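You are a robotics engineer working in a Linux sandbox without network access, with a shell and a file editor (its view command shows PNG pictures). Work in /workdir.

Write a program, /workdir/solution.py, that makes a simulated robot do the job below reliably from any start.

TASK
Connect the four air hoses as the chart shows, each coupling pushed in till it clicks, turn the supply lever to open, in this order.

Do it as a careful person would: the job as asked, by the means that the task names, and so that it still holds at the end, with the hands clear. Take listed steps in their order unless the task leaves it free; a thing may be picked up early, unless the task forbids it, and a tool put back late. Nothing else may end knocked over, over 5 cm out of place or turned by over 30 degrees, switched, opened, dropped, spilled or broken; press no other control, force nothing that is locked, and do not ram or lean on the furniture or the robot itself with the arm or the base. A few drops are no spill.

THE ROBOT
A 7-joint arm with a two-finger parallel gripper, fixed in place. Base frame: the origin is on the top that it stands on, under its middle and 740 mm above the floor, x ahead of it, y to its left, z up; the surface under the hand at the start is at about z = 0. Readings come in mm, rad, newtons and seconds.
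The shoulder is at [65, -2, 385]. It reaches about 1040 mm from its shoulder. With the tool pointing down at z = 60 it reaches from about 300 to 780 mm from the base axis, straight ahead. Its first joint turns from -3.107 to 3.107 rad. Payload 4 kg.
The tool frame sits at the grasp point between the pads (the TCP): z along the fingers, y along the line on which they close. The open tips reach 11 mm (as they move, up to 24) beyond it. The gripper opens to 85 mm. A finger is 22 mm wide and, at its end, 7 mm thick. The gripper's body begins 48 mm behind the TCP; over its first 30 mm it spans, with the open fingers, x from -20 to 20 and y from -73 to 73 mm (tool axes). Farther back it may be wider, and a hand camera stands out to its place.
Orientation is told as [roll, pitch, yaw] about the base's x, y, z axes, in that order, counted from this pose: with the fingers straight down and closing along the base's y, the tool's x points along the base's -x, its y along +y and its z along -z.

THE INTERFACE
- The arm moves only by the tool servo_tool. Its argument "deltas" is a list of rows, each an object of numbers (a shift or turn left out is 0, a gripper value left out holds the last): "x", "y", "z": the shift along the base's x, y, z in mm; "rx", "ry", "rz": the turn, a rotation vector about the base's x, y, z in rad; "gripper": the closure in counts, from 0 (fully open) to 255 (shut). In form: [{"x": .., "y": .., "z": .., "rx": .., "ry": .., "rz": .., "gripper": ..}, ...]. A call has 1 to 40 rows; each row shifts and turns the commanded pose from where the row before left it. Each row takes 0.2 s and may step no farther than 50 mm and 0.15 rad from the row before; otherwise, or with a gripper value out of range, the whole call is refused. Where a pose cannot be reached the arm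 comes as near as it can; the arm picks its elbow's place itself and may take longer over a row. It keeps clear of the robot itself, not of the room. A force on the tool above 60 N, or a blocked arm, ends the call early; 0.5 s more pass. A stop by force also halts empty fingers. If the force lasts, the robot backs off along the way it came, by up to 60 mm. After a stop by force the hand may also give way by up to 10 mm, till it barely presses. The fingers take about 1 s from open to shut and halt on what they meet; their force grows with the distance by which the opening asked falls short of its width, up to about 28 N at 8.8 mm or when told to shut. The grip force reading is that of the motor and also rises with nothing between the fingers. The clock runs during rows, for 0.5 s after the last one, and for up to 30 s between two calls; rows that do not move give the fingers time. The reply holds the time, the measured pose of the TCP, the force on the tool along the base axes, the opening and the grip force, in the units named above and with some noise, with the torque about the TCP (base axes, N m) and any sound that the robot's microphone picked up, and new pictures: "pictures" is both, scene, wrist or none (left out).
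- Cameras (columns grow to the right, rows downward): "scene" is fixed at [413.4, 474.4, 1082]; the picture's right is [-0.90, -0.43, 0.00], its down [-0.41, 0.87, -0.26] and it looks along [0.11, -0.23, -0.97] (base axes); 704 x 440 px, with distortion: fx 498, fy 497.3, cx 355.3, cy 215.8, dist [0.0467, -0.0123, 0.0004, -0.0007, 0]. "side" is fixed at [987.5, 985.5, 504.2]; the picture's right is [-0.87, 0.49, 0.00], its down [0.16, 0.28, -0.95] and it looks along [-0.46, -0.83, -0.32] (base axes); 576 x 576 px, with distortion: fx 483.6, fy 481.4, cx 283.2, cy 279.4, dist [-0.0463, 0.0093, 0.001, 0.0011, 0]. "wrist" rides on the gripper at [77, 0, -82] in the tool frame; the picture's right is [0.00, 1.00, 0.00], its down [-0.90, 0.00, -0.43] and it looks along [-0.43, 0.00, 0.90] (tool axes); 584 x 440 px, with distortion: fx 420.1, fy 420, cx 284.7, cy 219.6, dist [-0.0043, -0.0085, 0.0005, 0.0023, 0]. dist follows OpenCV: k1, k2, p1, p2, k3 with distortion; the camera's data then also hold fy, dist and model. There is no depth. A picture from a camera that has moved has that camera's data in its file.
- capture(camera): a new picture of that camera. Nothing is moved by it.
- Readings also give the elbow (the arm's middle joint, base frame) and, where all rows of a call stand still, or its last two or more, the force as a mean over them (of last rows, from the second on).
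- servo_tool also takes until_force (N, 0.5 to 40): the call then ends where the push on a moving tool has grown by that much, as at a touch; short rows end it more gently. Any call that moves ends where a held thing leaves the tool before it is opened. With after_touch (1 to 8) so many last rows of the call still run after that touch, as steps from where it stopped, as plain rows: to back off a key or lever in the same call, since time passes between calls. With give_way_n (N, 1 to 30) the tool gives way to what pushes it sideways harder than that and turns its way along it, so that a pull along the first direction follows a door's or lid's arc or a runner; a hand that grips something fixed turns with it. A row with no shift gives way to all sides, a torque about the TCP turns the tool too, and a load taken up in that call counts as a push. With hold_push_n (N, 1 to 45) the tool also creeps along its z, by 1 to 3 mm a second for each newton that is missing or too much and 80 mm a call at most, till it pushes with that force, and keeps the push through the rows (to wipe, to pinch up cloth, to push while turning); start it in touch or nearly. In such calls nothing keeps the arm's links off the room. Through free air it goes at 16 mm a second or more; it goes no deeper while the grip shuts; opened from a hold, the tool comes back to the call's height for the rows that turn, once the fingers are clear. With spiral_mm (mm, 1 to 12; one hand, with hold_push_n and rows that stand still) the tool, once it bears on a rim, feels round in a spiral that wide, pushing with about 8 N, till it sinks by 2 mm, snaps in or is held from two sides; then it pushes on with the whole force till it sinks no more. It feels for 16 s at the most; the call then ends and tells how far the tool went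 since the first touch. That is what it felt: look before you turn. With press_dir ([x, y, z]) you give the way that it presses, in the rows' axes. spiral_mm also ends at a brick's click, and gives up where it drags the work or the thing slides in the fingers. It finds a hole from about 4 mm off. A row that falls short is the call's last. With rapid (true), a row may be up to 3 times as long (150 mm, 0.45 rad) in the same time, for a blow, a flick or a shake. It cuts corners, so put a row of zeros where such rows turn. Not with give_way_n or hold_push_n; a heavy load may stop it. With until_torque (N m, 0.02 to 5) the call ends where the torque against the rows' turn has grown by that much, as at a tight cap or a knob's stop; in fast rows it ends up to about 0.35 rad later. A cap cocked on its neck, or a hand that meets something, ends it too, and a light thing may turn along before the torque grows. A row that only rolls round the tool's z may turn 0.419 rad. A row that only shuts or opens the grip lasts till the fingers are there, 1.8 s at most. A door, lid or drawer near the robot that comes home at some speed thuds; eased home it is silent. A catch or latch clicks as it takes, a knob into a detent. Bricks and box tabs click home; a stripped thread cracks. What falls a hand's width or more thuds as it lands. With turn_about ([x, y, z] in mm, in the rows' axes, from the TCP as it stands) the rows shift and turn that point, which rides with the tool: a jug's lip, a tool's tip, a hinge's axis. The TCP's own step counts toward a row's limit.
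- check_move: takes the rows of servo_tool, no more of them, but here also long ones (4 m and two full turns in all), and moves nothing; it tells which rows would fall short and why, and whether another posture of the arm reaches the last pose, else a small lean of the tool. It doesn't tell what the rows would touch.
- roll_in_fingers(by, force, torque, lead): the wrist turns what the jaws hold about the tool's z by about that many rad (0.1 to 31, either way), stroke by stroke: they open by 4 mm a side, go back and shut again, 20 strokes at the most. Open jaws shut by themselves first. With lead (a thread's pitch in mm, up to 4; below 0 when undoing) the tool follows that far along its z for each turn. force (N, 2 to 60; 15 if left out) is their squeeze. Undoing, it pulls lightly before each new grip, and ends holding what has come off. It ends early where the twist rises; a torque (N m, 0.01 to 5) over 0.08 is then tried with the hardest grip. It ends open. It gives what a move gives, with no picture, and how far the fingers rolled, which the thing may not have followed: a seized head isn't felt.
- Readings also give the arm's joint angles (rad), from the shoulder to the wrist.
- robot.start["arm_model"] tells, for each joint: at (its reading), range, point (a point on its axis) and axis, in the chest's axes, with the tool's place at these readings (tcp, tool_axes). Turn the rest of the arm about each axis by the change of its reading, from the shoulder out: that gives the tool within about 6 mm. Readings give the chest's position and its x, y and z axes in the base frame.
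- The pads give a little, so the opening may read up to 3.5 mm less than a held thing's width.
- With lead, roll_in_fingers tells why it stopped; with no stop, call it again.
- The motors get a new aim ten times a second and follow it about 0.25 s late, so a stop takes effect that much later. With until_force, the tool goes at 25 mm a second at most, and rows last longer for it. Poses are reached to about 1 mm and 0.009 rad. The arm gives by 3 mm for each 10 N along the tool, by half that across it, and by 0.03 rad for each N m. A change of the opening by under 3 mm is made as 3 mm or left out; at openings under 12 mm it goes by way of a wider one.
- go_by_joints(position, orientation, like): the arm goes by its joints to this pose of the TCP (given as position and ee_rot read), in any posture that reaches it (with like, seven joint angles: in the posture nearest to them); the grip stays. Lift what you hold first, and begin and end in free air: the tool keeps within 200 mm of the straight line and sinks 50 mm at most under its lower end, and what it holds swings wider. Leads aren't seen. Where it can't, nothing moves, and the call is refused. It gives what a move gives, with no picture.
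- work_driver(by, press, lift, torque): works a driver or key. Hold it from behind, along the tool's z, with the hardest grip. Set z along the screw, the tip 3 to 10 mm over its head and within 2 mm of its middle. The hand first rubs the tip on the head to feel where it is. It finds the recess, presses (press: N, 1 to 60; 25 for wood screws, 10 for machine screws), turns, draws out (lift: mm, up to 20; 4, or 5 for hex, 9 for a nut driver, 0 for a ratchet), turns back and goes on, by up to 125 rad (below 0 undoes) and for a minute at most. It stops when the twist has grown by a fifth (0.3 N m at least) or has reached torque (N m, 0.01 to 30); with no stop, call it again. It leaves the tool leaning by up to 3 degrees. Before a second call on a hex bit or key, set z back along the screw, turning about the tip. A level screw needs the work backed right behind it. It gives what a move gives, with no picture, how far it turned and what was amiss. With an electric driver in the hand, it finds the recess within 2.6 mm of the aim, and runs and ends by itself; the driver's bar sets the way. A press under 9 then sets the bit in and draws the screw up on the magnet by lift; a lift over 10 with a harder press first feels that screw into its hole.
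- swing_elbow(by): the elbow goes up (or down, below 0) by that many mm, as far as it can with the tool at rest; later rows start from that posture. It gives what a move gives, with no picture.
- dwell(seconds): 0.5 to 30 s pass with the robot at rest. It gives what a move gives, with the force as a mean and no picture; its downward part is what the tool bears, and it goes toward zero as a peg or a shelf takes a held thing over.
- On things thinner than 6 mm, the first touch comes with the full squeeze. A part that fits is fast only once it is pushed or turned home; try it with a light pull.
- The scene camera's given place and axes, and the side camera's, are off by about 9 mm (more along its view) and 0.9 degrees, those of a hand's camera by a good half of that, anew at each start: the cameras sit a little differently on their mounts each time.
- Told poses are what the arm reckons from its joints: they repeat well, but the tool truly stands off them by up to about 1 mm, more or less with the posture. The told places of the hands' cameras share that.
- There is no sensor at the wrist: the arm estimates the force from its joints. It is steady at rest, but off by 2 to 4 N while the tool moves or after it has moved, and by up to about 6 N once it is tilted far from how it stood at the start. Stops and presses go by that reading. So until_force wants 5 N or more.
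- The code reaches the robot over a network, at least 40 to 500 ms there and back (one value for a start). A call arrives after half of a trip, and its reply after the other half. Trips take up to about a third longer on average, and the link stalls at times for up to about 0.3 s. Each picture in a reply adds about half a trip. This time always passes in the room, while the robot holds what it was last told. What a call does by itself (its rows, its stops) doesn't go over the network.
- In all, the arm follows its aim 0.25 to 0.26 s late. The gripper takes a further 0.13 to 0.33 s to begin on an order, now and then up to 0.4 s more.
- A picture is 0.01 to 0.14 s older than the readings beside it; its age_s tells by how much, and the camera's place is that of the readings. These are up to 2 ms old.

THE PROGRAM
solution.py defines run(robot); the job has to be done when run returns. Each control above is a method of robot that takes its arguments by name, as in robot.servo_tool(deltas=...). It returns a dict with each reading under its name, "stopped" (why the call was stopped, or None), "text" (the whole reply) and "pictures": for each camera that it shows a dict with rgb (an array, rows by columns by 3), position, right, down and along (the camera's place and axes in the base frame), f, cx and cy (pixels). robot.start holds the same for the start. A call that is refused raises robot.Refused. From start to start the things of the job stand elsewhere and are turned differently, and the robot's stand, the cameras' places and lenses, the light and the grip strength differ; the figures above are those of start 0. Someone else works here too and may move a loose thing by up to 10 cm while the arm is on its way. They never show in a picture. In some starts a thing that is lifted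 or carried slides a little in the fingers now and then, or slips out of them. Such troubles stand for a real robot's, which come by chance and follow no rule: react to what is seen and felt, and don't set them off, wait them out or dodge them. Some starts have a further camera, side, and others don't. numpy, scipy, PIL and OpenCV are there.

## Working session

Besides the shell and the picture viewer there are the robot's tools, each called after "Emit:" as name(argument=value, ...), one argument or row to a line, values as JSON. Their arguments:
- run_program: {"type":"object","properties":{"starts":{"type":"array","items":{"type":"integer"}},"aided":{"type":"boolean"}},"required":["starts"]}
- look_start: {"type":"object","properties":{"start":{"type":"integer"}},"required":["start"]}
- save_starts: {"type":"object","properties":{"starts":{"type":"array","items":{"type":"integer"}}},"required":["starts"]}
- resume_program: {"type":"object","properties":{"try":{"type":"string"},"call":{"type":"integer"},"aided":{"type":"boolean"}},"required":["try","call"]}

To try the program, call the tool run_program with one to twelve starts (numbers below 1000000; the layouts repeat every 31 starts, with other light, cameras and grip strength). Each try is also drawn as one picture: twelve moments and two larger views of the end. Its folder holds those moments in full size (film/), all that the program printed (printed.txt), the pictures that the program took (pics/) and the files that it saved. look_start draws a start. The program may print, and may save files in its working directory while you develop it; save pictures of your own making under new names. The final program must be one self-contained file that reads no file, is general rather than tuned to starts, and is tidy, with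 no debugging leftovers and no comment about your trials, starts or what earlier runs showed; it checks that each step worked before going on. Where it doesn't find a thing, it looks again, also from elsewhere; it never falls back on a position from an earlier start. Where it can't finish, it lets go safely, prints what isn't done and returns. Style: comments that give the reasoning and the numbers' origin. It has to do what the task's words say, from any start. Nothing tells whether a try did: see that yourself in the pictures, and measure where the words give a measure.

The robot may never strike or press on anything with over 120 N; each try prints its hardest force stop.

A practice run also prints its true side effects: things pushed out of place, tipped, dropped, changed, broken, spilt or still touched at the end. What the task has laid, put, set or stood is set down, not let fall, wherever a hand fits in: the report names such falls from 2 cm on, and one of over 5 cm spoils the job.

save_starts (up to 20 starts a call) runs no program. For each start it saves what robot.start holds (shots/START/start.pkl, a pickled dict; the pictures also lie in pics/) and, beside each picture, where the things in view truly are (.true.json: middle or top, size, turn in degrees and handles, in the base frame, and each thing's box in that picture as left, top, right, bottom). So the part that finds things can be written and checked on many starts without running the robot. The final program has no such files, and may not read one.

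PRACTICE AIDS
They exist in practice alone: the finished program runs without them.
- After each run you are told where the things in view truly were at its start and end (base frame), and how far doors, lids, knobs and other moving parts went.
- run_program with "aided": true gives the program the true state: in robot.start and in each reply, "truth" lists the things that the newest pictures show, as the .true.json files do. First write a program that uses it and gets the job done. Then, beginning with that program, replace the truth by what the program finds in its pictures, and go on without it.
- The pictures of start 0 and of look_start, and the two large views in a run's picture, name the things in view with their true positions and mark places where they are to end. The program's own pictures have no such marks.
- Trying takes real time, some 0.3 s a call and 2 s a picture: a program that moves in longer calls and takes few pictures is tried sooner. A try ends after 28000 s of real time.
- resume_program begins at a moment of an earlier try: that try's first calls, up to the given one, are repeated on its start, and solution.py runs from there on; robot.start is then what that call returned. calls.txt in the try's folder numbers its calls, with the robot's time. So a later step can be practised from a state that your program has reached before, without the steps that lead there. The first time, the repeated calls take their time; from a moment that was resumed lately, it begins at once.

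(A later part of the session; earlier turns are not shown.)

```bash
cd /workdir && ls && wc -l src/*.py && cat mk.sh && cat src/a_head.py src/b_view.py src/c_arm.py
```

```text
dev
mk.sh
mont.py
pics
runs
shots
solution.py
src
start0
v
  148 src/a_head.py
   69 src/b_view.py
  125 src/c_arm.py
   86 src/d_ports.py
  139 src/e_station.py
  179 src/f_table.py
  250 src/g_plan.py
  364 src/h_job.py
 1360 total
cd /workdir; cat src/*.py dev/hook.py > solution.py; python -m pyflakes solution.py 2>/dev/null; python -c "import ast;ast.parse(open('/workdir/solution.py').read())"
"""Pipe four air hoses as the chart shows, then open the supply lever.

Lengths are in mm and angles in rad, in the base frame. A pose is the array
[x, y, z, heading, lean, tilt] of the TCP, see tool_axes().
"""
import itertools
from collections import defaultdict, namedtuple

import cv2
import numpy as np
from scipy import ndimage, optimize
from scipy.spatial import KDTree
from scipy.spatial.distance import cdist
from scipy.spatial.transform import Rotation

DEG = np.pi / 180
UP = np.array([0.0, 0.0, 1.0])
COLOURS = ("blue", "red", "yellow", "black")
RED, YELLOW, BLACK = 1, 2, 3

# Sizes of the equipment, measured in hand-camera pictures.
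PORT_Z = 40.0          # height of all ports over the table
RING_RADIUS = 9.2      # outer edge of the blue ring round a port
# Ports from left to right, facing them, counted from the valve block's middle.
# This only tells where to look: each port is then measured.
PORT_ROW = np.array([-220.0, -180.0, -57.0, -19.0, 19.0, 57.0, 180.0, 220.0])
PORT_NAMES = ("DOWN", "UP", "1", "2", "3", "4", "OUT", "IN")
BLOCKS = (slice(0, 2), slice(2, 6), slice(6, 8))
# A coupling is a collar in the hose's colour (9 long), a steel hexagon (23 long,
# 13 to 15 thick) and a brass nipple. Its place is its collar's middle.
NIPPLE = 13.0
COLLAR_WIDTH = 11.5
HOSE_WIDTH = 6.0
HOSE_LENGTH = 389.0    # from collar to collar
LOOP_DEPTH = 185.0     # a connected hose reaches so far out from the blocks
LYING_Z = 6.5          # height of a coupling's axis on the table
SEATED = 27.0          # collar from the block's face, with the hexagon against it
UNLATCHED = 6.0        # just before its click, a coupling stands so much farther out
LEVER = np.array([56.0, 14.0])   # the red bar; it turns 7 mm from one end
LEVER_Z = 108.0

# Heights of the TCP. Nearly shut fingers reach 24 mm beyond it.
GRASP_Z = 25.0         # tips 1 mm over the table
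CARRY_Z = 74.0         # tips just over plugged couplings; the hose's far end stays lying
TRAVEL_Z = 155.0       # tips over everything on the blocks
# The pads (22 wide) hold the collar and end 2 mm behind the hexagon. Its shoulder then
# takes the push for the click, which is about as much as friction alone would hold.
BEHIND_COLLAR = 8.5
OPENING = 20.0         # 4 mm to spare each side, and still clear of the next port
FORECOURT = 70.0       # from this far off the blocks, the hand can turn at CARRY_Z

# Arm: from its model, the shoulder and the way from the wrist to the TCP. Upper
# arm and forearm span 243 to 735 mm; the margins keep the elbow off its ends.
SHOULDER = np.array([60.0, 0.0, 385.0])
WRIST_TO_TCP = 309.5
SPAN = (252.0, 722.0)
WRIST_TURN = 165 * DEG   # the last joint's range, less 10 degrees


class GiveUp(Exception):
    """The job cannot be carried on."""


# ---------------------------------------------------------------- geometry

def length(v):
    return np.linalg.norm(v, axis=-1)


def unit(v):
    return v / length(v)[..., None]


def wrap(angle):
    return (angle + np.pi) % (2 * np.pi) - np.pi


def level(heading):
    """The level unit vector of a heading."""
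    return np.stack([np.cos(heading), np.sin(heading), np.zeros_like(heading)], -1)


def heading_of(v):
    return np.arctan2(v[..., 1], v[..., 0])


def around(points, headings, along, across):
    """For each point, the grid of points (..., n, 3) so far along and across its heading."""
    along, across = np.array(list(itertools.product(along, across)), float).T[..., None]
    headings = np.asarray(headings, float)[..., None]
    return points[..., None, :] + along * level(headings) + across * level(headings + 90 * DEG)


def tool_axes(pose):
    """Tool axes as columns. The hand camera stands out toward `heading`; `tilt` turns
    the fingers away from that side, and `lean` rolls the hand about the heading."""
    return Rotation.from_euler("ZXY", pose[3:]).as_matrix() * [1, -1, -1]


def wrist_of(pose):
    """The wrist's place, from the shoulder."""
    return pose[:3] - WRIST_TO_TCP * tool_axes(pose)[:, 2] - SHOULDER


def within_reach(pose):
    """The pose, shifted on the level as far as the arm's span asks for."""
    wrist = wrist_of(pose)
    near, far = np.sqrt(np.maximum(np.square(SPAN) - wrist[2] ** 2, SPAN[0] ** 2))
    radius = np.hypot(*wrist[:2])
    shift = wrist[:2] * (np.clip(radius, near, far) / radius - 1)
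    return shifted(pose, np.r_[shift, 0])


def shifted(pose, shift):
    return pose + np.r_[shift, 0, 0, 0]


def at_height(pose, z):
    return np.r_[pose[:2], z, pose[3:]]


def divided(corners, pace):
    """Poses along straight legs, a row apart: at most 48 mm and 0.14 rad, times `pace`."""
    poses = [corners[0]]
    for start, end in zip(corners, corners[1:]):
        leg = end - start
        rows = max(length(leg[:3]) / 48, length(leg[3:]) / 0.14,
                   Rotation.from_matrix(tool_axes(end) @ tool_axes(start).T).magnitude() / 0.14)
        poses.extend(np.linspace(start, end, int(rows / pace) + 2)[1:])
    return poses


def track(corners, pace=1.0):
    """The poses of a move, row by row. It bends round what is out of the arm's reach."""
    return divided([corners[0], *map(within_reach, divided(corners, pace)[1:])], pace * 1.03)


def out_of_reach(pose):
    return length(within_reach(pose) - pose)


def viewing_pose(target, heading, elevation, distance, roll=0.0):
    """Puts the hand camera at this bearing from the target. The target then lies 16
    degrees off the tool's z: the middle of the part of the picture above the fingers."""
    sight = np.cos(elevation) * level(heading) + np.sin(elevation) * UP
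    turn = Rotation.from_euler("ZXY", [heading, 0, 74 * DEG - elevation])
    pose = np.r_[target, (Rotation.from_rotvec(roll * sight) * turn).as_euler("ZXY")]
    return shifted(pose, distance * sight - tool_axes(pose) @ [77, 0, -82])

# ---------------------------------------------------------------- pictures

class View:
    """A picture with its camera. `mount` is the camera's error on its mount: a shift
    and a rotation vector, both in the camera's axes."""

    def __init__(self, picture, mount):
        self.rgb = np.asarray(picture["rgb"], np.float32)
        self.matrix = np.array([[picture["f"], 0, picture["cx"]],
                                [0, picture.get("fy", picture["f"]), picture["cy"]],
                                [0, 0, 1.0]])
        self.dist = np.array(picture.get("dist", np.zeros(5)), float)
        self.told_eye = np.array(picture["position"], float)
        self.told_axes = Rotation.from_matrix(
            np.column_stack([picture["right"], picture["down"], picture["along"]]))
        self.remount(mount)

    def remount(self, mount):
        self.eye = self.told_eye + self.told_axes.apply(mount[:3])
        self.axes = (self.told_axes * Rotation.from_rotvec(mount[3:])).as_matrix()

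    def pixels(self, points):
        """Where points (..., 3) show. Those far outside the view land at -1000."""
        local = (np.asarray(points, float) - self.eye) @ self.axes
        depth = np.maximum(local[..., 2], 1e-3)
        x, y = local[..., 0] / depth, local[..., 1] / depth
        k1, k2, p1, p2, k3 = self.dist
        r2 = x * x + y * y
        gain = 1 + r2 * (k1 + r2 * (k2 + r2 * k3))
        bent = np.stack([x * gain + 2 * p1 * x * y + p2 * (r2 + 2 * x * x),
                         y * gain + 2 * p2 * x * y + p1 * (r2 + 2 * y * y)], -1)
        pixels = bent * np.diag(self.matrix)[:2] + self.matrix[:2, 2]
        return np.where(r2[..., None] < 2, pixels, -1000.0)

    def rays(self, pixels):
        flat = cv2.undistortPoints(np.asarray(pixels, float).reshape(-1, 1, 2),
                                   self.matrix, self.dist)[:, 0]
        return unit(np.c_[flat, np.ones(len(flat))] @ self.axes.T)

    def at_height(self, pixels, z):
        rays = self.rays(pixels)
        return self.eye + rays * ((z - self.eye[2]) / rays[:, 2:])

    def sample(self, image, points):
        """The image's values at a grid of points (rows, columns, 3); 0 outside it."""
        return cv2.remap(image, self.pixels(points).astype(np.float32), None, cv2.INTER_LINEAR)

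    def balanced(self):
        """The picture with the grey that fills most of it (table, blocks) scaled to 1,
        which takes out the camera's brightness and colour cast."""
        flat = self.rgb[::4, ::4].reshape(-1, 3)
        light = flat.sum(1)
        return self.rgb / np.median(flat[light >= np.percentile(light, 25)], axis=0)


def blueness(rgb):
    """0 on any grey, about 1 on the blue of the rings and of the hose."""
    return (rgb[..., 2] - rgb[..., 0]) / (rgb.mean(-1) + 0.15)



def inks(rgb):
    """How much of each hose colour the pixels hold, 0 to 1, on a ground of 1, 1, 1.
    The divisors are the hoses' own values; brass counts as a weak yellow."""
    red, green, blue = np.moveaxis(rgb / (rgb.mean(-1, keepdims=True) + 0.15), -1, 0)
    maps = [(blue - red) / 0.9, red - np.maximum(green, blue),
            (np.minimum(red, green) - blue) / 0.8, (0.72 - rgb.max(-1)) / 0.33]
    return np.clip(maps, 0, 1).astype(np.float32)

# ---------------------------------------------------------------- the arm

class Arm:
    """Moves by poses. servo_tool counts from the last commanded pose, kept in `aim`."""

    def __init__(self, robot):
        self.robot = robot
        self.reply = robot.start
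        self.mount = np.zeros(6)
        self.aim = self.pose

    @property
    def pose(self):
        """The measured pose. Its heading is unwound as the last joint is, which stands
        near 0 when the camera points away from the shoulder."""
        turn = Rotation.from_euler("xyz", self.reply["ee_rot"]) * Rotation.from_euler("z", np.pi)
        pose = np.r_[self.reply["position"], turn.as_euler("ZXY")]
        wound = heading_of(wrist_of(pose)) + self.reply["joint angles"][6]
        pose[3] = wound + wrap(pose[3] - wound)
        return pose

    @property
    def force(self):
        return np.array(self.reply["wrist_force"])

    @property
    def width(self):
        return self.reply["gripper_width"]

    @property
    def heard_click(self):
        return "snap" in str(self.reply.get("heard"))

    @staticmethod
    def unwound(pose):
        """The same pose with the heading that the last joint (+-175 degrees) can take."""
        outward = heading_of(wrist_of(pose))
        return np.r_[pose[:3], outward + wrap(pose[3] - outward), pose[4:]]

    @staticmethod
    def rows(poses):
        """The rows that lead from each pose to the next."""
        poses = np.asarray(poses)
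        turns = Rotation.from_euler("ZXY", poses[:, 3:])
        steps = np.c_[np.diff(poses[:, :3], axis=0), (turns[1:] * turns[:-1].inv()).as_rotvec()]
        return [dict(zip(("x", "y", "z", "rx", "ry", "rz"), map(float, step))) for step in steps]

    def send(self, rows, **options):
        """One call. False if it ended early or fell short, which also resets the aim."""
        self.reply = self.robot.servo_tool(deltas=rows, **options)
        if self.reply["stopped"] or "out of reach" in self.reply["text"]:
            self.aim = self.pose
            return False
        return True

    def move(self, *corners, pace=1.0, opening=None, rest=0, **options):
        """Goes through the poses, then stands for `rest` rows. False if it fell short."""
        poses = track([self.aim, *corners], pace)
        rows = self.rows(poses) + [{"x": 0.0}] * rest
        if opening is not None:
            rows[0] = dict(rows[0], gripper=self.counts(opening))
        self.aim = poses[-1]
        batch = 30 if options else min(int(8 / pace), 30)
        for i in range(0, len(poses) - 1, batch):
            if len(poses) > 3 and pace > 0.5 and not options:
                self.tuck_elbow()
            if not self.send(rows[i:i + batch + rest * (i + batch >= len(poses) - 1)], **options):
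                return False
        return True

    def tuck_elbow(self):
        """The arm shares each turn of the hand with its elbow, which so wanders aside
        by some 70 mm a radian and would meet the wall. At its highest it is back in line."""
        aside = level(heading_of(wrist_of(self.pose)) + 90 * DEG)
        if abs((self.reply["elbow"] - SHOULDER) @ aside) > 60:
            self.reply = self.robot.swing_elbow(by=300)

    def settle(self, *corners, **options):
        """A move that ends in free air, and then makes up the millimetre that it is off."""
        if not self.move(*corners, rest=1, **options):
            return False
        self.aim = self.pose
        return self.move(corners[-1])

    def rise(self):
        self.move(at_height(self.aim, max(self.aim[2], TRAVEL_Z)))

    @staticmethod
    def counts(opening):
        """The closure for an opening, from the gripper's own readings."""
        return round(float(np.interp(opening, [0, 17.3, 31.5, 53.1, 85], [255, 200, 160, 100, 0])))

    def grip(self, opening):
        self.send([{"gripper": self.counts(opening)}])

    def look(self):
        return View(self.robot.capture(camera="wrist")["pictures"]["wrist"], self.mount)

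    def look_at(self, target, *bearing):
        """A picture from that bearing, with the fingers opened out of its way. From move
        to move the elbow drifts aside; high over the table there is room to right it."""
        pose = self.unwound(viewing_pose(target, *bearing))
        reached = self.move(pose, opening=85, rest=1)
        joints = self.reply["joint angles"]
        if pose[2] > 350 and (not reached or abs(joints[2]) > 0.45 or joints[5] < 0):
            self.straighten(pose)
        if self.width < 80:
            self.grip(85)
        return self.look()

    def straighten(self, pose):
        """Goes to a pose in free air with the elbow up and the wrist unwound."""
        pose = self.unwound(within_reach(pose))
        outward = heading_of(wrist_of(pose))
        turn = Rotation.from_euler("ZXY", pose[3:]) * Rotation.from_euler("z", np.pi)
        try:
            self.reply = self.robot.go_by_joints(
                position=pose[:3].tolist(), orientation=turn.as_euler("xyz").tolist(),
                like=[float(outward), 0.4, 0.0, 1.5, 0.0, 1.2, float(pose[3] - outward)])
            self.send([{"x": 0.0}])
            self.aim = self.pose
        except self.robot.Refused:
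            self.move(pose, rest=2)
```

```bash
cd /workdir && cat src/h_job.py
```

```text
# ---------------------------------------------------------------- the job

class Job:
    def __init__(self, robot):
        self.arm = Arm(robot)
        self.station = None
        self.wanted = None      # the hose colour for each port
        self.setbacks = []      # places on the table where a grasp came to nothing
        self.tries = defaultdict(list)   # where each hose was to go since the last plug
        self.lever_open = False

    def find_station(self):
        """Looks over the table for the ports, then measures them from close by."""
        arm = self.arm
        for heading, y, x in itertools.product((90, -90, 0), (60, -140, 260), (500, 380, 620)):
            arm.straighten(viewing_pose(np.array([x, y, PORT_Z]), heading * DEG, 55 * DEG, 480))
            views = [arm.look()]
            ports = find_port_row(views[0])
            if ports is not None:
                break
        else:
            raise GiveUp("the ports were not found")
        facing = heading_of(np.cross(ports[-1] - ports[0], UP))
        # Block, angle off its face's normal, elevation, distance and roll. The valve block
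        # is first: its row of four can't be mistaken, and tells just where the rest are.
        middle = [(1, 45, 45, 230, 0), (1, 0, 35, 220, 0), (1, -45, 50, 230, 0),
                  (1, 0, 50, 240, -110)]
        sides = [(0, 0, 54, 200, 0), (0, 45, 45, 230, 0), (2, 0, 54, 200, 0), (2, -35, 50, 210, 0)]
        sightings = np.zeros(8)
        for aside, bearings in itertools.product((0, -15, 15), (middle, sides)):
            for block, angle, elevation, distance, roll in bearings:
                views.append(arm.look_at(
                    ports[BLOCKS[block]].mean(0), facing + (angle + aside) * DEG,
                    elevation * DEG, distance, roll * DEG))
            ports, arm.mount, sightings = adjust_ports(views, ports, sightings.max() < 2)
            if sightings.min() >= 2 and bearings is sides:
                self.station = Station(ports)
                NOTE(self, 'ports', ports[[0, 3, 7]].ravel(), sightings)
                arm.rise()
                return
        raise GiveUp("not all ports could be measured")

    def study_chart(self):
        """The chart stands to the left of the blocks."""
        for left, angle, distance in ((370, 35, 470), (420, 25, 600), (300, 15, 560),
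                                      (520, 45, 600), (100, 0, 600), (-300, 0, 600)):
            self.wanted = read_chart(self.arm.look_at(
                self.station.place([left, -110, 150]), self.station.heading + angle * DEG,
                40 * DEG, distance))
            if self.wanted is not None:
                return
        raise GiveUp("the chart could not be read")

    def look_down(self, target, heading, distance, elevation=90 * DEG):
        """A picture from above, the hand turned off that heading only as the reach asks."""
        def awkward(turn):
            pose = viewing_pose(target, heading + turn, elevation, distance)
            wound = abs(wrap(pose[3] - heading_of(wrist_of(pose)))) > WRIST_TURN - 10 * DEG
            near_mast = max(0, 130 - box_distance(pose[:3] * [1, 1, 0], Station.FOOT))
            return out_of_reach(pose) + near_mast + 15 * abs(turn) + 1000 * wound

        turn = min(np.arange(-11, 13) * 15 * DEG, key=awkward)
        return self.arm.look_at(target, heading + turn, elevation, distance)

    def survey(self, thorough):
        """The table and the hoses on it. It looks after ends that run out of the
        pictures, and all round if a hose doesn't show at all."""
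        arm, station = self.arm, self.station
        halves = sorted(station.place([[160, 200, 0], [-160, 200, 0]]),
                        key=lambda target: length(target - arm.aim[:3]))
        views = [arm.look_at(target, station.heading, 85 * DEG, 510) for target in halves]
        self.check_plugs([port for port in station.plugged if not any(
            collar_distance(view, station, port, self.wanted[port]) for view in views)])
        views.append(self.look_down(station.place([-200, 400, 0]), station.heading, 500))
        for last in (False, True):
            table = Table(station, views)
            hoses = {colour: hose for colour in range(4) if (hose := table.hose(colour))}
            targets = [end for hose in hoses.values() for end in table.unseen_ends(hose)
                       if station.room(end) > -30]
            if thorough or len(hoses) < 4:
                targets = station.place([[-420, 400, 0], [-300, 130, 0], [100, 380, 0], [320, 150, 0]])
            if last or not len(targets):
                return table, hoses
            for target in targets:
                if length(target - views[-1].eye * [1, 1, 0]) > 100:
                    views.append(self.look_down(target, station.heading, 450))

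    def next_move(self, thorough=False):
        table, hoses = self.survey(thorough)
        moves = []
        for colour in hoses:
            if not self.station.plugged.issuperset(np.flatnonzero(self.wanted == colour)):
                moves.append(Planner(self.station, hoses, colour, self.wanted,
                                     self.setbacks, self.tries[colour]).best())
        move = min(filter(None, moves), key=lambda move: move.cost, default=None)  #DEV
        NOTE(self, table, hoses, moves, move)
        return min(filter(None, moves), key=lambda move: move.cost, default=None)

    def confirm(self, move):
        """The grasp as a close look finds it now; None if the hose is gone or hemmed in."""
        point = move.grasp[:3] * [1, 1, 0]
        table = Table(self.station, [self.look_down(point, move.grasp[3], 260)])
        if move.nipple is None:
            headings = move.grasp[3] + np.arange(-24, 25, 3) * DEG
            points = around(point, move.grasp[3], [0], np.arange(-16, 16.1, 0.5))
            scores = table.hose_likeness(move.colour, points[:, None], headings, 14)
            i, j = np.unravel_index(scores.argmax(), scores.shape)
            found = [(points[i], headings[j] - move.grasp[3])] if scores.max() > 0.4 else []
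            # A loose hose may be dragged along with it, but none that is plugged in.
            shunned = {self.wanted[port] for port in self.station.plugged}
        else:
            found = [(collar - BEHIND_COLLAR * level(nipple), wrap(nipple - move.nipple))
                     for collar, nipple in table.couplings(move.colour)]
            shunned = set(range(4))
        for place, turn in found:
            grasp = np.r_[place[:2], GRASP_Z, move.grasp[3] + turn, 0, 0]
            ground = around(place, grasp[3], range(-10, 11, 2), range(-16, 17, 2))
            crowded = table.shows(shunned - {move.colour}, ground).mean() > 0.08
            NOTE(self, 'confirm', place - point, turn / DEG, table.shows(shunned - {move.colour}, ground).mean(), self.station.clearance(grasp))
            if (length(place - point) < 25 and abs(turn) < 25 * DEG and out_of_reach(grasp) < 1
                    and self.station.clearance(grasp) > 2 and not crowded):
                return grasp
        return None

    def holds(self, width):
        """The pads give by up to 3.5 mm."""
        return -3.5 < self.arm.width - width < 0.8

    def take(self, move):
        """Grasps the coupling's collar or the hose. If that fails, it leaves it lying."""
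        arm = self.arm
        grasp = self.confirm(move)
        if grasp is None:
            NOTE(self, 'unconfirmed')
            return False
        arm.move(at_height(grasp, TRAVEL_Z), opening=OPENING)
        if arm.width > OPENING + 3:
            arm.grip(OPENING)
        if arm.settle(at_height(grasp, GRASP_Z + 16)):
            # Fingers that land on something stop higher than the table would stop them.
            arm.move(shifted(grasp, -0.5 * UP), until_force=10, rest=1)
            if arm.pose[2] < GRASP_Z + 1.2:
                arm.grip(0)
                NOTE(self, 'grip', arm.width, arm.pose - grasp, arm.force)
                if self.holds(COLLAR_WIDTH) or move.nipple is None and self.holds(HOSE_WIDTH):
                    return True
        NOTE(self, 'take failed', arm.pose - grasp, arm.force, arm.reply['stopped'])
        self.let_go()
        return False

    def let_go(self):
        if self.arm.width < OPENING - 2:
            self.arm.grip(OPENING)
        self.arm.rise()

    def lay_down(self):
        """Lowers the hand till it meets the table or a hose on it, and lets go."""
        if self.arm.width > 1.5:   # else it has slipped out already
            self.arm.move(at_height(self.arm.aim, GRASP_Z + 1), until_force=8)
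        self.let_go()

    def short_of(self, pose):
        """How far the hand is from that pose, along the ports' axis."""
        return (self.arm.pose - pose)[:3] @ self.station.out

    def push(self, seat):
        """Pushes the held coupling on; True at the click. The arm gives about 1 mm for
        each newton, so the aim goes far past the seat, in steps that watch the force."""
        arm, out = self.arm, self.station.out
        # A coupling that is askew jams. Swaying it under the push takes it through the
        # place where it is straight.
        sways = np.diff([[0, 0], [0, 4], [4, 0], [-4, 0], [0, -4], [0, 7]], axis=0).tolist()
        for _ in range(18):
            short = self.short_of(seat)
            # Clicks come at up to 24 N; friction adds to that.
            if arm.force @ out < 27 and self.short_of(arm.aim) < 28:
                # The push also bends the hand off the port's axis: each step puts it back.
                step = shifted(seat - arm.pose, (short - 4) * out)
            elif sways:
                step = np.r_[tool_axes(seat)[:, 1:] @ sways.pop(0), 0, 0, 0]
                NOTE(self, 'sway')
            else:
                break
            outside = short > NIPPLE - 2 and arm.force @ out > 15
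            if arm.heard_click or outside or short < -6 or not arm.move(
                    arm.aim + step, pace=0.08, rest=1):
                break
            NOTE(self, 'push', arm.pose[:3] - seat[:3], arm.force, arm.width, arm.reply.get('heard'))
        clicked = arm.heard_click
        # The push comes off but for 2 mm: a pull of a few newtons would unplug it.
        arm.move(shifted(seat, (self.short_of(seat) - 2) * out), pace=0.3)
        return clicked or arm.heard_click

    def feel_for_hole(self, seat):
        """Touches the block with the nipple until it sinks in; gives the seat as found.
        The hole takes it from 1.5 mm off, so the touches lie 2.5 mm apart. Lower ones
        come first, since the hose's weight can tip the nipple up between the pads."""
        arm, out, across = self.arm, self.station.out, tool_axes(seat)[:, 1:]
        face = NIPPLE + 0.5
        for aside, lower in ((0, 0), (0, 2.5), (0, 5), (2.2, 1.2), (-2.2, 1.2), (0, -2.5),
                             (2.2, 3.7), (-2.2, 3.7), (2.2, -1.2), (-2.2, -1.2), (0, 7.5)):
            before = shifted(seat, (NIPPLE + 8) * out + across @ [aside, lower])
            if not (arm.settle(before, pace=0.5) and self.holds(COLLAR_WIDTH)):
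                break
            arm.move(shifted(before, -15 * out), pace=0.08)
            if self.short_of(seat) < face - 2:
                return shifted(seat, across @ [aside, lower / 3])   # the hole levels it again
            NOTE(self, 'miss', self.short_of(seat))
            face = max(face, self.short_of(seat))
            arm.move(before, pace=0.3)
        return None

    def insert(self, seat):
        """Plugs the held coupling in and lets go of it; False, still holding it, if no
        click comes."""
        arm, out = self.arm, self.station.out
        found = self.feel_for_hole(seat)
        clicked = found is not None and self.push(found)
        if not clicked and self.short_of(seat) < UNLATCHED + 1:
            NOTE(self, 'jam')
            # It is askew in the fingers, but deep enough to stay while they take it anew.
            arm.grip(OPENING)
            arm.settle(shifted(seat, (UNLATCHED + 1) * out), pace=0.2)
            arm.grip(0)
            clicked = self.holds(COLLAR_WIDTH) and self.push(seat)
        if clicked:
            arm.grip(OPENING)
            arm.move(shifted(arm.aim, 3 * out - 30 * tool_axes(seat)[:, 2]))
            arm.rise()
        return clicked

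    def plug(self, port, route):
        """Carries the held coupling to its port and plugs it in, or else lays it down."""
        arm, station = self.arm, self.station
        inward = route[-1, 3] + wrap(2 * (station.heading - route[-1, 3])) / 2
        seat = station.seat_pose(port, inward)
        route[-5:, 4] = np.linspace(0, seat[4], 5)
        if arm.move(*route, pace=0.8):
            if self.insert(seat):
                station.plugged.add(port)
                self.tries.clear()
                return
            arm.move(shifted(seat, (FORECOURT - SEATED) * station.out), pace=0.3)
            arm.move(at_height(arm.aim, CARRY_Z), route[-5], pace=0.7)
        NOTE(self, 'carry failed', arm.width, arm.reply['stopped'])
        self.lay_down()

    def shift(self, route):
        """Carries the held hose to its new place. Hanging ends first come to rest."""
        aloft = route[:, 2] == route[0, 2]
        if self.arm.move(*route[aloft], pace=0.7, rest=3) and not aloft.all():
            self.arm.move(*route[~aloft], pace=0.45)
        self.lay_down()

    def carry_out(self, move):
        self.tries[move.colour].append(move.route[-1, :3] * [1, 1, 0])
        if not self.take(move):
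            self.setbacks.append(move.grasp[:3] * [1, 1, 0])
            return
        route = np.vstack([at_height(self.arm.aim, move.route[0, 2]), move.route])
        if move.port is None:
            self.shift(route)
        else:
            self.plug(move.port, route)

    def check_plugs(self, ports):
        """Looks closely at these plugged couplings. One that stands out is pushed home;
        one that is gone or stays out no longer counts as plugged."""
        arm, station = self.arm, self.station
        for block in BLOCKS:
            view = None
            for port in set(range(8)[block]) & set(ports):
                for attempt in range(3):
                    view = view or self.look_down(
                        station.ports[block].mean(0) + SEATED * station.out,
                        station.heading + 0.3 * attempt, 240, 80 * DEG)
                    distance = collar_distance(view, station, port, self.wanted[port])
                    NOTE(self, 'check', port, distance)
                    if distance and distance < SEATED + UNLATCHED / 2:
                        break
                    view = None
                    if distance and attempt < 2:
                        seat = station.seat_pose(port, station.heading)
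                        grasp = shifted(seat, (distance - SEATED) * station.out)
                        above = shifted(grasp, -110 * tool_axes(seat)[:, 2])
                        arm.move(above, opening=OPENING, rest=4)
                        if arm.settle(grasp, pace=0.5):
                            arm.grip(0)
                            self.push(seat)
                            arm.grip(OPENING)
                        arm.move(above)
                else:
                    station.plugged.discard(port)

    def connect_hoses(self):
        # Eight moves if all goes well; the rest is for shifting hoses and for mishaps.
        for _ in range(45):
            move = self.next_move() or self.next_move(thorough=True)
            if move:
                self.carry_out(move)
            elif self.setbacks:
                self.setbacks.clear()
            else:
                raise GiveUp("no loose hose shows where it can be taken")
            if len(self.station.plugged) == 8:
                self.check_plugs(range(8))
                if len(self.station.plugged) == 8:
                    return
        raise GiveUp("the hoses could not all be connected")

    def open_lever(self):
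        """Takes the bar near its end and leads it round its pivot to the label OPEN."""
        arm, station = self.arm, self.station
        for attempt in range(5):
            view = self.look_down(station.place([-35, -25, LEVER_Z]),
                                  station.heading + 0.2 * attempt, 220, 85 * DEG)
            lever = find_lever(view, station)
            NOTE(self, 'lever', lever)
            if lever is None:
                continue
            pivot, heading = lever
            turn = wrap(station.heading - heading)
            if abs(turn) < 4 * DEG:
                self.lever_open = True
                return
            # The tips end 2 mm under the bar; 2 degrees more make up the play in the pads.
            arc = [np.r_[(pivot + 34 * level(angle))[:2], LEVER_Z + 18, angle, 0, 0]
                   for angle in heading + np.linspace(0, turn + 2 * DEG, 16)]
            arm.move(shifted(arc[0], 50 * UP), opening=30, rest=4)
            if arm.settle(shifted(arc[0], 20 * UP)) and arm.move(arc[0], until_force=10):
                arm.grip(0)
                if abs(arm.width - LEVER[1]) < 3:
                    arm.move(*arc[1:], until_force=30, rest=2)
                    NOTE(self, 'turned', arm.pose - arc[-1], arm.force, arm.reply['wrist_torque'], arm.reply['stopped'], arm.reply.get('heard'))
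                arm.grip(30)
            arm.move(shifted(arm.aim, 60 * UP))
        raise GiveUp("the lever could not be turned")

    def withdraw(self):
        """Sets down what the hand may hold and lifts it clear."""
        if self.arm.width < OPENING - 2 and self.arm.aim[2] < LEVER_Z:
            self.lay_down()
        self.arm.move(at_height(self.arm.aim, max(self.arm.aim[2], 250)))

    def left_undone(self):
        plugged = self.station.plugged if self.station else ()
        undone = [f"port {name}" for port, name in enumerate(PORT_NAMES) if port not in plugged]
        return undone + ["the supply lever"] * (not self.lever_open)


def run(robot):
    job = Job(robot)
    try:
        job.find_station()
        job.study_chart()
        job.connect_hoses()
        job.open_lever()
        print("All four hoses are connected as the chart shows, and the supply is open.")
    except (GiveUp, robot.Refused) as reason:
        print(f"Stopped: {reason}. Not done: {', '.join(job.left_undone())}.")
        job.arm.aim = job.arm.pose
    job.withdraw()
```

```bash
cd /workdir && cat src/d_ports.py src/e_station.py src/f_table.py
```

```text
# ---------------------------------------------------------------- the ports

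def find_port_row(view):
    """The eight ports, roughly, from the valve block's four blue rings; else None."""
    mask = (blueness(cv2.GaussianBlur(view.balanced(), (0, 0), 0.8)) > 0.2).astype(np.uint8)
    mask = cv2.morphologyEx(mask, cv2.MORPH_CLOSE, np.ones((5, 5), np.uint8))
    _, _, stats, middles = cv2.connectedComponentsWithStats(mask)
    spots = []
    for (_, _, wide, high, area), middle in zip(stats[1:], middles[1:]):
        spot = view.at_height(middle, PORT_Z)[0]
        size = max(wide, high) * ((spot - view.eye) @ view.axes[:, 2]) / view.matrix[0, 0]
        if area > 20 and 1.3 * RING_RADIUS < size < 3 * RING_RADIUS:
            spots.append(spot)
    for first, last in itertools.permutations(spots, 2):
        right, middle = unit(last - first), (first + last) / 2
        # The row's known length corrects the distance, which can be off by a sixth.
        scale = length(last - first) / np.ptp(PORT_ROW[BLOCKS[1]])
        if (abs(scale - 1) < 0.17 and np.cross(right, UP) @ (view.eye - middle) > 0
                and cdist(np.linspace(first, last, 4), spots).min(1).max() < 3):
            return view.eye + (middle - view.eye) / scale + np.outer(PORT_ROW, right)
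    return None


def ring_pixel(view, blue, port, right):
    """The pixel of the middle of the ring near `port`, or None unless it shows whole.
    The ring is measured in the plane of the block's face, where it is a circle."""
    steps = np.arange(-26, 26.1, 0.5)
    across, up = np.meshgrid(steps, steps)
    patch = view.sample(blue, port + across[..., None] * right + up[..., None] * UP)
    radius = np.hypot(across, up)[28:-28, 28:-28]
    ring = ((radius < RING_RADIUS) & (radius > 0.62 * RING_RADIUS)).astype(np.float32)
    _, likeness, _, best = cv2.minMaxLoc(cv2.matchTemplate(patch, ring, cv2.TM_CCOEFF_NORMED))
    if likeness < 0.6:
        return None
    middle = port + (best[0] / 2 - 14) * right + (best[1] / 2 - 14) * UP
    angles = np.arange(48) * np.pi / 24
    spokes = np.outer(np.cos(angles), right) + np.outer(np.sin(angles), UP)
    basis = np.c_[np.cos(angles), np.sin(angles), np.ones(48)]
    circle = [0, 0, RING_RADIUS]
    for _ in range(4):
        radii = circle[2] + np.linspace(-1.8, 2.4, 29)
        profiles = view.sample(blue, middle + spokes[:, None] * radii[:, None])
        fall = np.maximum(-np.diff(profiles, axis=1), 0) ** 2 + 1e-12
        edges = fall @ (radii[1:] + radii[:-1]) / 2 / fall.sum(1)
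        circle = np.linalg.lstsq(basis, edges, rcond=None)[0]
        middle = middle + circle[0] * right + circle[1] * UP
    whole = np.min(profiles[:, :8].mean(1) - profiles[:, -4:].mean(1)) > 0.1
    true = abs(circle[2] - RING_RADIUS) < 1.2 and np.std(edges - basis @ circle) < 0.35
    return view.pixels(middle) if whole and true else None


def adjust_ports(views, ports, rough):
    """Ports and camera mount that best explain the rings in all views, and the number
    of sightings of each port. The mount is off by some 5 mm and half a degree, too much
    for a 7 mm hole; views from different sides tell that error from the ports' places.
    While these are only `rough`, rings are told apart by their row in each view."""
    right = unit(ports[-1] - ports[0])
    sightings = []
    for view in views:
        blue, row = blueness(view.balanced()), find_port_row(view) if rough else ports
        if row is None:
            continue
        found = {i: ring_pixel(view, blue, port, right) for i, port in enumerate(row)}
        found = {i: pixel for i, pixel in found.items() if pixel is not None}
        if found:
            sightings.append((view, list(found), np.array(list(found.values()))))

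    def misfit(values):
        mount, places, slack = values[:6], values[6:30].reshape(8, 3), values[30:].reshape(-1, 3)
        shift = (places - ports).mean(0)
        terms = [mount[:3] / [4, 4, 8], mount[3:] / (0.5 * DEG), (places[:, 2] - PORT_Z) / 0.7,
                 shift / 50, (places - ports - shift).ravel() / 15,  # unseen ports go along
                 slack.ravel() / 0.4]  # the arm stands up to 1 mm off its told pose
        for (view, seen, pixels), off in zip(sightings, slack):
            view.remount(mount)
            terms.append((view.pixels(places[seen] + off) - pixels).ravel() / 0.3)
        return np.concatenate(terms)

    start = np.r_[np.zeros(6), ports.ravel(), np.zeros(3 * len(sightings))]
    best = optimize.least_squares(misfit, start, loss="soft_l1", f_scale=2, x_scale="jac").x
    for view in views:
        view.remount(best[:6])
    counts = np.bincount([i for _, seen, _ in sightings for i in seen], minlength=8)
    return best[6:30].reshape(8, 3), best[:6], counts



def box_distance(points, boxes):
    """From each point to the nearest of the boxes (lower and upper corner)."""
    points = points[..., None, :]
    return length(points - np.clip(points, boxes[:, 0], boxes[:, 1])).min(-1)


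class Station:
    """The measured ports, and what stands round them. Its own coordinates count from
    the foot of the valve block's face: to the left (facing it), outward and up."""

    FIXTURES = np.array([
        [[160, -50, 0], [240, 0, 80]], [[168, -42, 80], [232, -8, 120]],       # slide, brush
        [[-80, -60, 0], [80, 0, 70]], [[18, -55, 70], [77, -15, 116]],         # valves, coils
        [[-62, -52, 70], [12, -28, 113]],                                      # shut lever
        [[-240, -50, 0], [-160, 0, 70]], [[-212, -37, 70], [-188, -13, 113]],  # stop, its pin
        [[-260, -60, 0], [-142, 0, 8]], [[-98, -60, 0], [98, 0, 8]],           # flanges
        [[142, -60, 0], [260, 0, 8]],
        [[230, -250, 0], [700, -10, 90]], [[140, -250, 0], [700, -60, 280]]])  # leaning chart
    FOOT = np.array([[[-120, -140, 0], [135, 230, 400]]])   # the robot's, in the base frame

    def __init__(self, ports):
        self.ports = ports
        self.origin = ports[BLOCKS[1]].mean(0) * [1, 1, 0]
        self.left = unit((ports[0] - ports[-1]) * [1, 1, 0])
        self.out = np.cross(UP, self.left)
        self.axes = np.array([self.left, self.out, UP])
        self.heading = heading_of(self.out)
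        self.plugged = set()

    def place(self, own):
        return self.origin + np.asarray(own) @ self.axes

    def own(self, points):
        return (points - self.origin) @ self.axes.T

    def outward(self, points):
        return (points - self.origin) @ self.out

    def before(self, port, distance):
        """The point on the table so far in front of a port."""
        return self.ports[port] * [1, 1, 0] + distance * self.out

    def room(self, points):
        """How far points lie inside the part of the table where the hand can grasp at
        any heading: in reach, and off the blocks, the table's edge and the robot."""
        radius, outward = length((points - SHOULDER)[..., :2]), self.outward(points)
        return np.min([radius - SPAN[0], SPAN[1] - radius, outward - FORECOURT, 460 - outward,
                       self.own(points)[..., 0] + 560, box_distance(points, self.FOOT) - 110], axis=0)

    def clearance(self, pose):
        """Between the hand, with the fingers at OPENING, and the nearest fixed thing."""
        # Outline of the hand by its pictures: behind the TCP, half widths along x and y.
        outline = np.array([[-24, 11, 18], [0, 11, 22], [14, 17, 32], [26, 20, 41],
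                            [45, 20, 54], [63, 20, 64], [78, 22, 66], [85, 40, 42]])
        behind = np.arange(-24, 100, 6)
        half = np.c_[tuple(np.interp(behind, outline[:, 0], outline[:, i]) for i in (1, 2))]
        hand = [np.c_[half * side, -behind]
                for side in itertools.product((-1, 0, 1), (-1, -0.5, 0, 0.5, 1))]
        camera = list(itertools.product((60, 85, 110), (-19, 19), (-73, -95)))
        socket = list(itertools.product([-60], (-19, 19), [-85]))
        points = pose[:3] + np.vstack([*hand, camera, socket]) @ tool_axes(pose).T
        plugs = [self.own(self.ports[port]) + [[-8, 0, -8], [8, 40, 8]] for port in self.plugged]
        return min(box_distance(self.own(points), np.array([*self.FIXTURES, *plugs])).min(),
                   box_distance(points, self.FOOT).min())

    def seat_pose(self, port, heading):
        """The hand holding a coupling that is home, leaning about it as the reach asks."""
        for lean in sorted(np.arange(-40, 41, 2) * DEG, key=abs):
            pose = np.r_[self.ports[port] + (SEATED + BEHIND_COLLAR) * self.out, heading, lean, 0]
            pose = shifted(pose, (LYING_Z - GRASP_Z) * tool_axes(pose)[:, 2])
            if all(out_of_reach(shifted(pose, way * self.out)) < 0.01 for way in (-30, 0, 35)):
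                return pose
        raise GiveUp(f"port {PORT_NAMES[port]} is out of reach")


# ---------------------------------------------------------------- chart and lever

def read_chart(view):
    """The hose colour for each port, from left to right; None if no chart shows whole.
    The chart draws the ports in their true order, as a row of dots that the coloured
    lines hang from. A dot is a round spot of ink that only one thin line leaves."""
    circle = level(np.arange(36) * 10 * DEG)[:, :2]
    dots, stems, colours = [], [], []
    for colour, ink in enumerate(inks(cv2.GaussianBlur(view.balanced(), (0, 0), 0.7))):
        depth = ndimage.distance_transform_edt(ink > 0.45)
        peaks = (depth == ndimage.maximum_filter(depth, 13)) & (depth > 3)
        labels, count = ndimage.label(ndimage.binary_dilation(peaks, iterations=2))
        for row, column in ndimage.maximum_position(depth, labels, range(1, count + 1)):
            rim = [column, row] + 1.9 * depth[row, column] * circle
            inked = ndimage.map_coordinates(ink, rim.T[::-1], order=1) > 0.35
            if 0 < inked.mean() < 0.25:
                dots.append([column, row])
                stems.append(circle[inked].mean(0))
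                colours.append(colour)
    dots, stems, colours = np.array(dots, float), np.array(stems), np.array(colours)
    for first, last in itertools.permutations(dots, 2):
        span = length(last - first)
        if span < 80:
            continue
        right = (last - first) / span
        down = np.array([-right[1], right[0]])
        along = (dots - first) @ right
        in_row = ((np.abs((dots - first) @ down) < 4) & (stems @ down > 0.6)
                  & (np.abs(along - span / 2) < span / 2 + 1))
        if np.all(np.bincount(colours[in_row], minlength=4) == 2):
            return colours[in_row][np.argsort(along[in_row])]
    return None


def find_lever(view, station):
    """The lever's pivot and the heading of its bar, or None. The bar points to the
    left at the label SHUT and outward at the label OPEN."""
    labels, count = ndimage.label(inks(view.balanced())[RED] > 0.5)
    for label in range(1, count + 1):
        pixels = np.argwhere(labels == label)[:, ::-1]
        if len(pixels) < 200:
            continue
        points = view.at_height(pixels, LEVER_Z + 2)
        spread, axes = np.linalg.eigh(np.cov(points.T))
        sides = np.sqrt(12 * spread[:0:-1])   # of an evenly filled rectangle
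        if np.all(np.abs(sides - LEVER) < [10, 5]):
            along = axes[:, 2] * np.sign(axes[:, 2] @ (station.left + station.out))
            return points.mean(0) - (LEVER[0] / 2 - 7) * along, heading_of(along)
    return None


def collar_distance(view, station, port, colour):
    """How far out a collar of that colour stands in front of a port; None if none does.
    At 4 mm beside the axis only the collar has the colour: the hose is too thin."""
    steps = np.arange(12, 55, 0.5)
    points = around(station.ports[port], station.heading, steps, (-4, 0, 4)).reshape(-1, 3, 3)
    left, middle, right = view.sample(inks(view.balanced())[colour], points).T
    on_collar = np.r_[np.zeros(10), np.ones(18), np.zeros(10)] / 18
    ahead = np.r_[np.ones(10), np.zeros(28)] / 10
    fit = (np.correlate(np.minimum(left, right), on_collar - ahead[::-1])
           + np.correlate((left + middle + right) / 3, on_collar - ahead))
    return steps[fit.argmax()] + 9.25 if fit.max() > 0.6 else None


# ---------------------------------------------------------------- the hoses

# line: points 8 mm apart along what shows of it; couplings: (collar, nipple's heading);
# under: the colours of the hoses that lie on it.
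Hose = namedtuple("Hose", "line couplings under")


class Table:
    """A top view of the table before the ports, 1 mm a pixel, merged from views."""

    def __init__(self, station, views):
        corners = station.place(list(itertools.product((-650, 550), (-20, 500), (0,))))
        self.corner = corners.min(0)
        columns, rows = np.meshgrid(*map(np.arange, np.ptp(corners, axis=0)[:2]))
        grid = np.dstack([columns, rows, np.full(rows.shape, LYING_Z)]) + self.corner
        self.inks = np.zeros((4, *rows.shape), np.float32)   # each from the steepest view
        # A hose that rises to a port shows elsewhere in each view, and would break at
        # a seam. So hoses are followed on the inks of all views laid over each other.
        self.strokes = self.inks.copy()
        self.steepness = np.zeros(rows.shape)
        self.rgb = np.ones(grid.shape)  #DEV
        for view in views:
            seen = self.visible(station, view, grid)
            if not seen.any():
                continue
            top = view.sample(view.rgb, grid)
            top[~seen] = np.median(top[seen][::7], axis=0)
            # A median far wider than a hose leaves the bare table, with its light and shade.
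            top /= np.maximum(cv2.medianBlur(top.astype(np.uint8), 61), 20)
            ink = inks(cv2.GaussianBlur(top, (0, 0), 0.6))
            # The shadow that lines a coloured hose is no black hose.
            ink[BLACK] *= np.clip(1.5 - 2 * ndimage.maximum_filter(ink[:BLACK].max(0), 7), 0, 1)
            steepness = seen * view.eye[2] / length(grid - view.eye)
            self.rgb[steepness > self.steepness] = top[steepness > self.steepness]  #DEV
            self.inks = np.where(steepness > self.steepness, ink, self.inks)
            self.strokes = np.maximum(self.strokes, ink * seen)
            self.steepness = np.maximum(self.steepness, steepness)
        self.bare = (1 - ndimage.maximum_filter(self.strokes.max(0), 5)) * (self.steepness > 0)

    def visible(self, station, view, grid):
        """Where the view shows the table, past fingers, blocks and the robot's foot."""
        high, wide = view.rgb.shape[:2]
        clear = np.ones((high, wide), np.float32)
        finger = np.array([[0, 1], [0, 0.84], [0.13, 0.63], [0.28, 0.63], [0.28, 0.9], [0.22, 1]])
        for outline in (finger, np.abs([1, 0] - finger)):
            cv2.fillConvexPoly(clear, (outline * [wide, high]).astype(np.int32), 0)
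        seen = (view.sample(clear, grid) > 0.999).astype(np.uint8)
        solids = [station.place(list(itertools.product(*box.T))) for box in station.FIXTURES]
        solids.append(np.minimum(list(itertools.product(*station.FOOT[0].T)), [1e4, 1e4, 100]))
        for solid in solids:
            rays = np.minimum(solid - view.eye, [1e4, 1e4, -20])
            shadow = view.eye + rays * (LYING_Z - view.eye[2]) / rays[:, 2:] - self.corner
            cv2.fillConvexPoly(seen, cv2.convexHull(shadow[:, :2].astype(np.int32)), 0)
        return seen > 0

    def at(self, image, points):
        columns, rows, _ = np.moveaxis(points - self.corner, -1, 0)
        return ndimage.map_coordinates(image, [rows, columns], order=1)

    def ink(self, colour, points, headings, along, across):
        """The mean ink on a small grid round each point."""
        return self.at(self.inks[colour], around(points, headings, along, across)).mean(-1)

    def guesses(self, colour, spacing):
        """Points of that colour, each with every heading."""
        rows, columns = np.nonzero(self.inks[colour][::spacing, ::spacing] > 0.5)
        points = spacing * np.c_[columns, rows, 0 * rows] + self.corner
        headings = np.arange(36) * 10 * DEG
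        return np.repeat(points, len(headings), axis=0), np.tile(headings, len(points))

    def coupling_likeness(self, colour, collars, headings):
        """About 0.55 on a coupling; near 0 if collar, hose, bare hexagon or nipple lacks."""
        def ink(which, along, across):
            return self.ink(which, collars, headings, along, across)

        def beside(which, along):
            return np.minimum(ink(which, along, [-8]), ink(which, along, [8]))

        def yellowest(along, across):
            return self.at(self.inks[YELLOW], around(collars, headings, along, across)).max(-1)

        collar = ink(colour, (-3, 0, 3), (-4, 0, 4)) - ink(colour, (6.5, 9), (-3, 3))
        hose = ink(colour, (-9, -14, -19), (-2, 2)) - beside(colour, (-12, -19))
        hexagon = 1 - np.maximum(*(ink(which, (14, 23), (-3, 3)) for which in (colour, YELLOW)))
        # Brass stays under 0.7, unlike a yellow collar, and has bare table round it.
        rim = np.maximum(yellowest((30, 35, 40, 45), (-8, 8)), yellowest([48], (-5, 0, 5)))
        nipple = (ink(YELLOW, (32, 35, 38), (-1.5, 1.5)) - 0.9 * rim
                  - 4 * np.maximum(yellowest((32, 35, 38), (-3, 0, 3)) - 0.72, 0))
        return np.prod(np.clip([collar, hose, hexagon, nipple], 0.1, 1) - 0.1, axis=0) ** 0.25

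    def couplings(self, colour):
        collars, headings = self.guesses(colour, 2)
        brass = self.ink(YELLOW, collars, headings, [35], [0]) > 0.15
        collars, headings = collars[brass], headings[brass]
        scores = self.coupling_likeness(colour, collars, headings)
        found = []
        while len(found) < 4 and scores.max(initial=0) > 0.35:
            first = np.r_[collars[scores.argmax(), :2], headings[scores.argmax()]]
            x, y, heading = optimize.fmin(
                lambda v: -self.coupling_likeness(colour, np.r_[v[:2], 0], v[2]), first,
                initial_simplex=first + np.eye(4, 3) * [1, 1, 0.04], xtol=0.02, disp=False)
            found.append((np.array([x, y, 0]), heading))
            scores[length(collars - found[-1][0]) < 14] = 0
        return found

    def hose_likeness(self, colour, points, headings, reach):
        """About 0.9 on the middle of a hose that runs straight so far either way."""
        along = np.linspace(-reach, reach, 7)
        sides = [self.ink(colour, points, headings, along, [side]) for side in (-8, 8)]
        return self.ink(colour, points, headings, along, (-2, 0, 2)) - np.maximum(*sides)

    def follow(self, colour, point, heading):
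        """The smooth line on from a point that gathers the most ink, with that gain.
        Many lines are kept in the race, so the winner gets under crossing hoses."""
        turns = np.array([0, -4, 4, -9, 9, -18, 18]) * DEG
        lines, headings, gains = point[None, None], np.array([heading]), np.zeros(1)
        best = (0.0, lines[0])
        for _ in range(int(HOSE_LENGTH / 8) + 1):
            parents = np.repeat(np.arange(len(lines)), len(turns))
            headings = np.add.outer(headings, turns).ravel()
            points = lines[parents, -1] + 8 * level(headings)
            ink = self.at(self.strokes[colour], around(points, headings, (-4, 0), (-1.5, 1.5)))
            gains = (np.subtract.outer(gains, 2.5 * turns ** 2).ravel()
                     + ink.mean(-1) - 0.2 - 0.5 * self.at(self.bare, points))
            order = np.argsort(-gains)
            cells = np.round(np.c_[points[:, :2] / 2, headings / 0.1]) @ [1e6, 1e3, 1]
            keep = order[np.sort(np.unique(cells[order], return_index=True)[1])[:60]]
            lines = np.concatenate([lines[parents[keep]], points[keep, None]], axis=1)
            headings, gains = headings[keep], gains[keep]
            if gains[0] > best[0]:
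                best = (gains[0], lines[0])
            elif gains[0] < best[0] - 4:
                break
        return best

    def hose(self, colour):
        """The hose of that colour, followed from its couplings and its clearest stretches."""
        couplings = self.couplings(colour)
        lines = [self.follow(colour, collar, heading + np.pi) for collar, heading in couplings]
        # A coupling counts only with some 5 cm of hose behind it.
        couplings = [coupling for coupling, (gain, _) in zip(couplings, lines) if gain > 4]
        points, headings = self.guesses(colour, 4)
        scores = self.hose_likeness(colour, points, headings, 14)
        while len(lines) < 6:
            for _, line in lines:
                scores[cdist(points, line).min(1) < 20] = 0
            if scores.max(initial=0) < 0.45:
                break
            seed = scores.argmax()
            (gain, line), (more, back) = (self.follow(colour, points[seed], headings[seed] + turn)
                                          for turn in (0, np.pi))
            lines.append((gain + more - 2, np.vstack([back[:0:-1], line])))
        gain, line = max(lines, key=lambda found: found[0], default=(0, None))
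        if gain < 5:
            return None
        # Where a hose dips under the yellow one it looks like a coupling, but runs on.
        couplings = [(collar, heading) for collar, heading in couplings
                     if np.all(length(line[8:-8] - collar) > 10)]
        return Hose(line, couplings, self.covers(colour, line))

    def covers(self, colour, line):
        """The other colours that fill a gap in this hose."""
        fine = np.linspace(line[:-1], line[1:], 4, endpoint=False, axis=1).reshape(-1, 3)
        ink = np.array([self.at(ink, fine) for ink in self.inks])
        # A raised stretch may be traced beside where it shows: that makes no gap.
        traced = ndimage.binary_dilation(ink[colour] > 0.6, iterations=8)
        return set(ink.argmax(0)[traced & (ink.max(0) > 0.42)].tolist()) - {colour}

    def shows(self, colours, points):
        """For each point, whether a hose of one of these colours lies on top there."""
        return self.at(self.inks[list(colours)].max(0, initial=0), points) > 0.65

    def unseen_ends(self, hose):
        """The places where the hose runs out of the views."""
        ends = hose.line[[0, -1]]
        beyond = ends + 45 * unit(ends - hose.line[[2, -3]])
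        return list(beyond[self.at(self.steepness, beyond) == 0])
```

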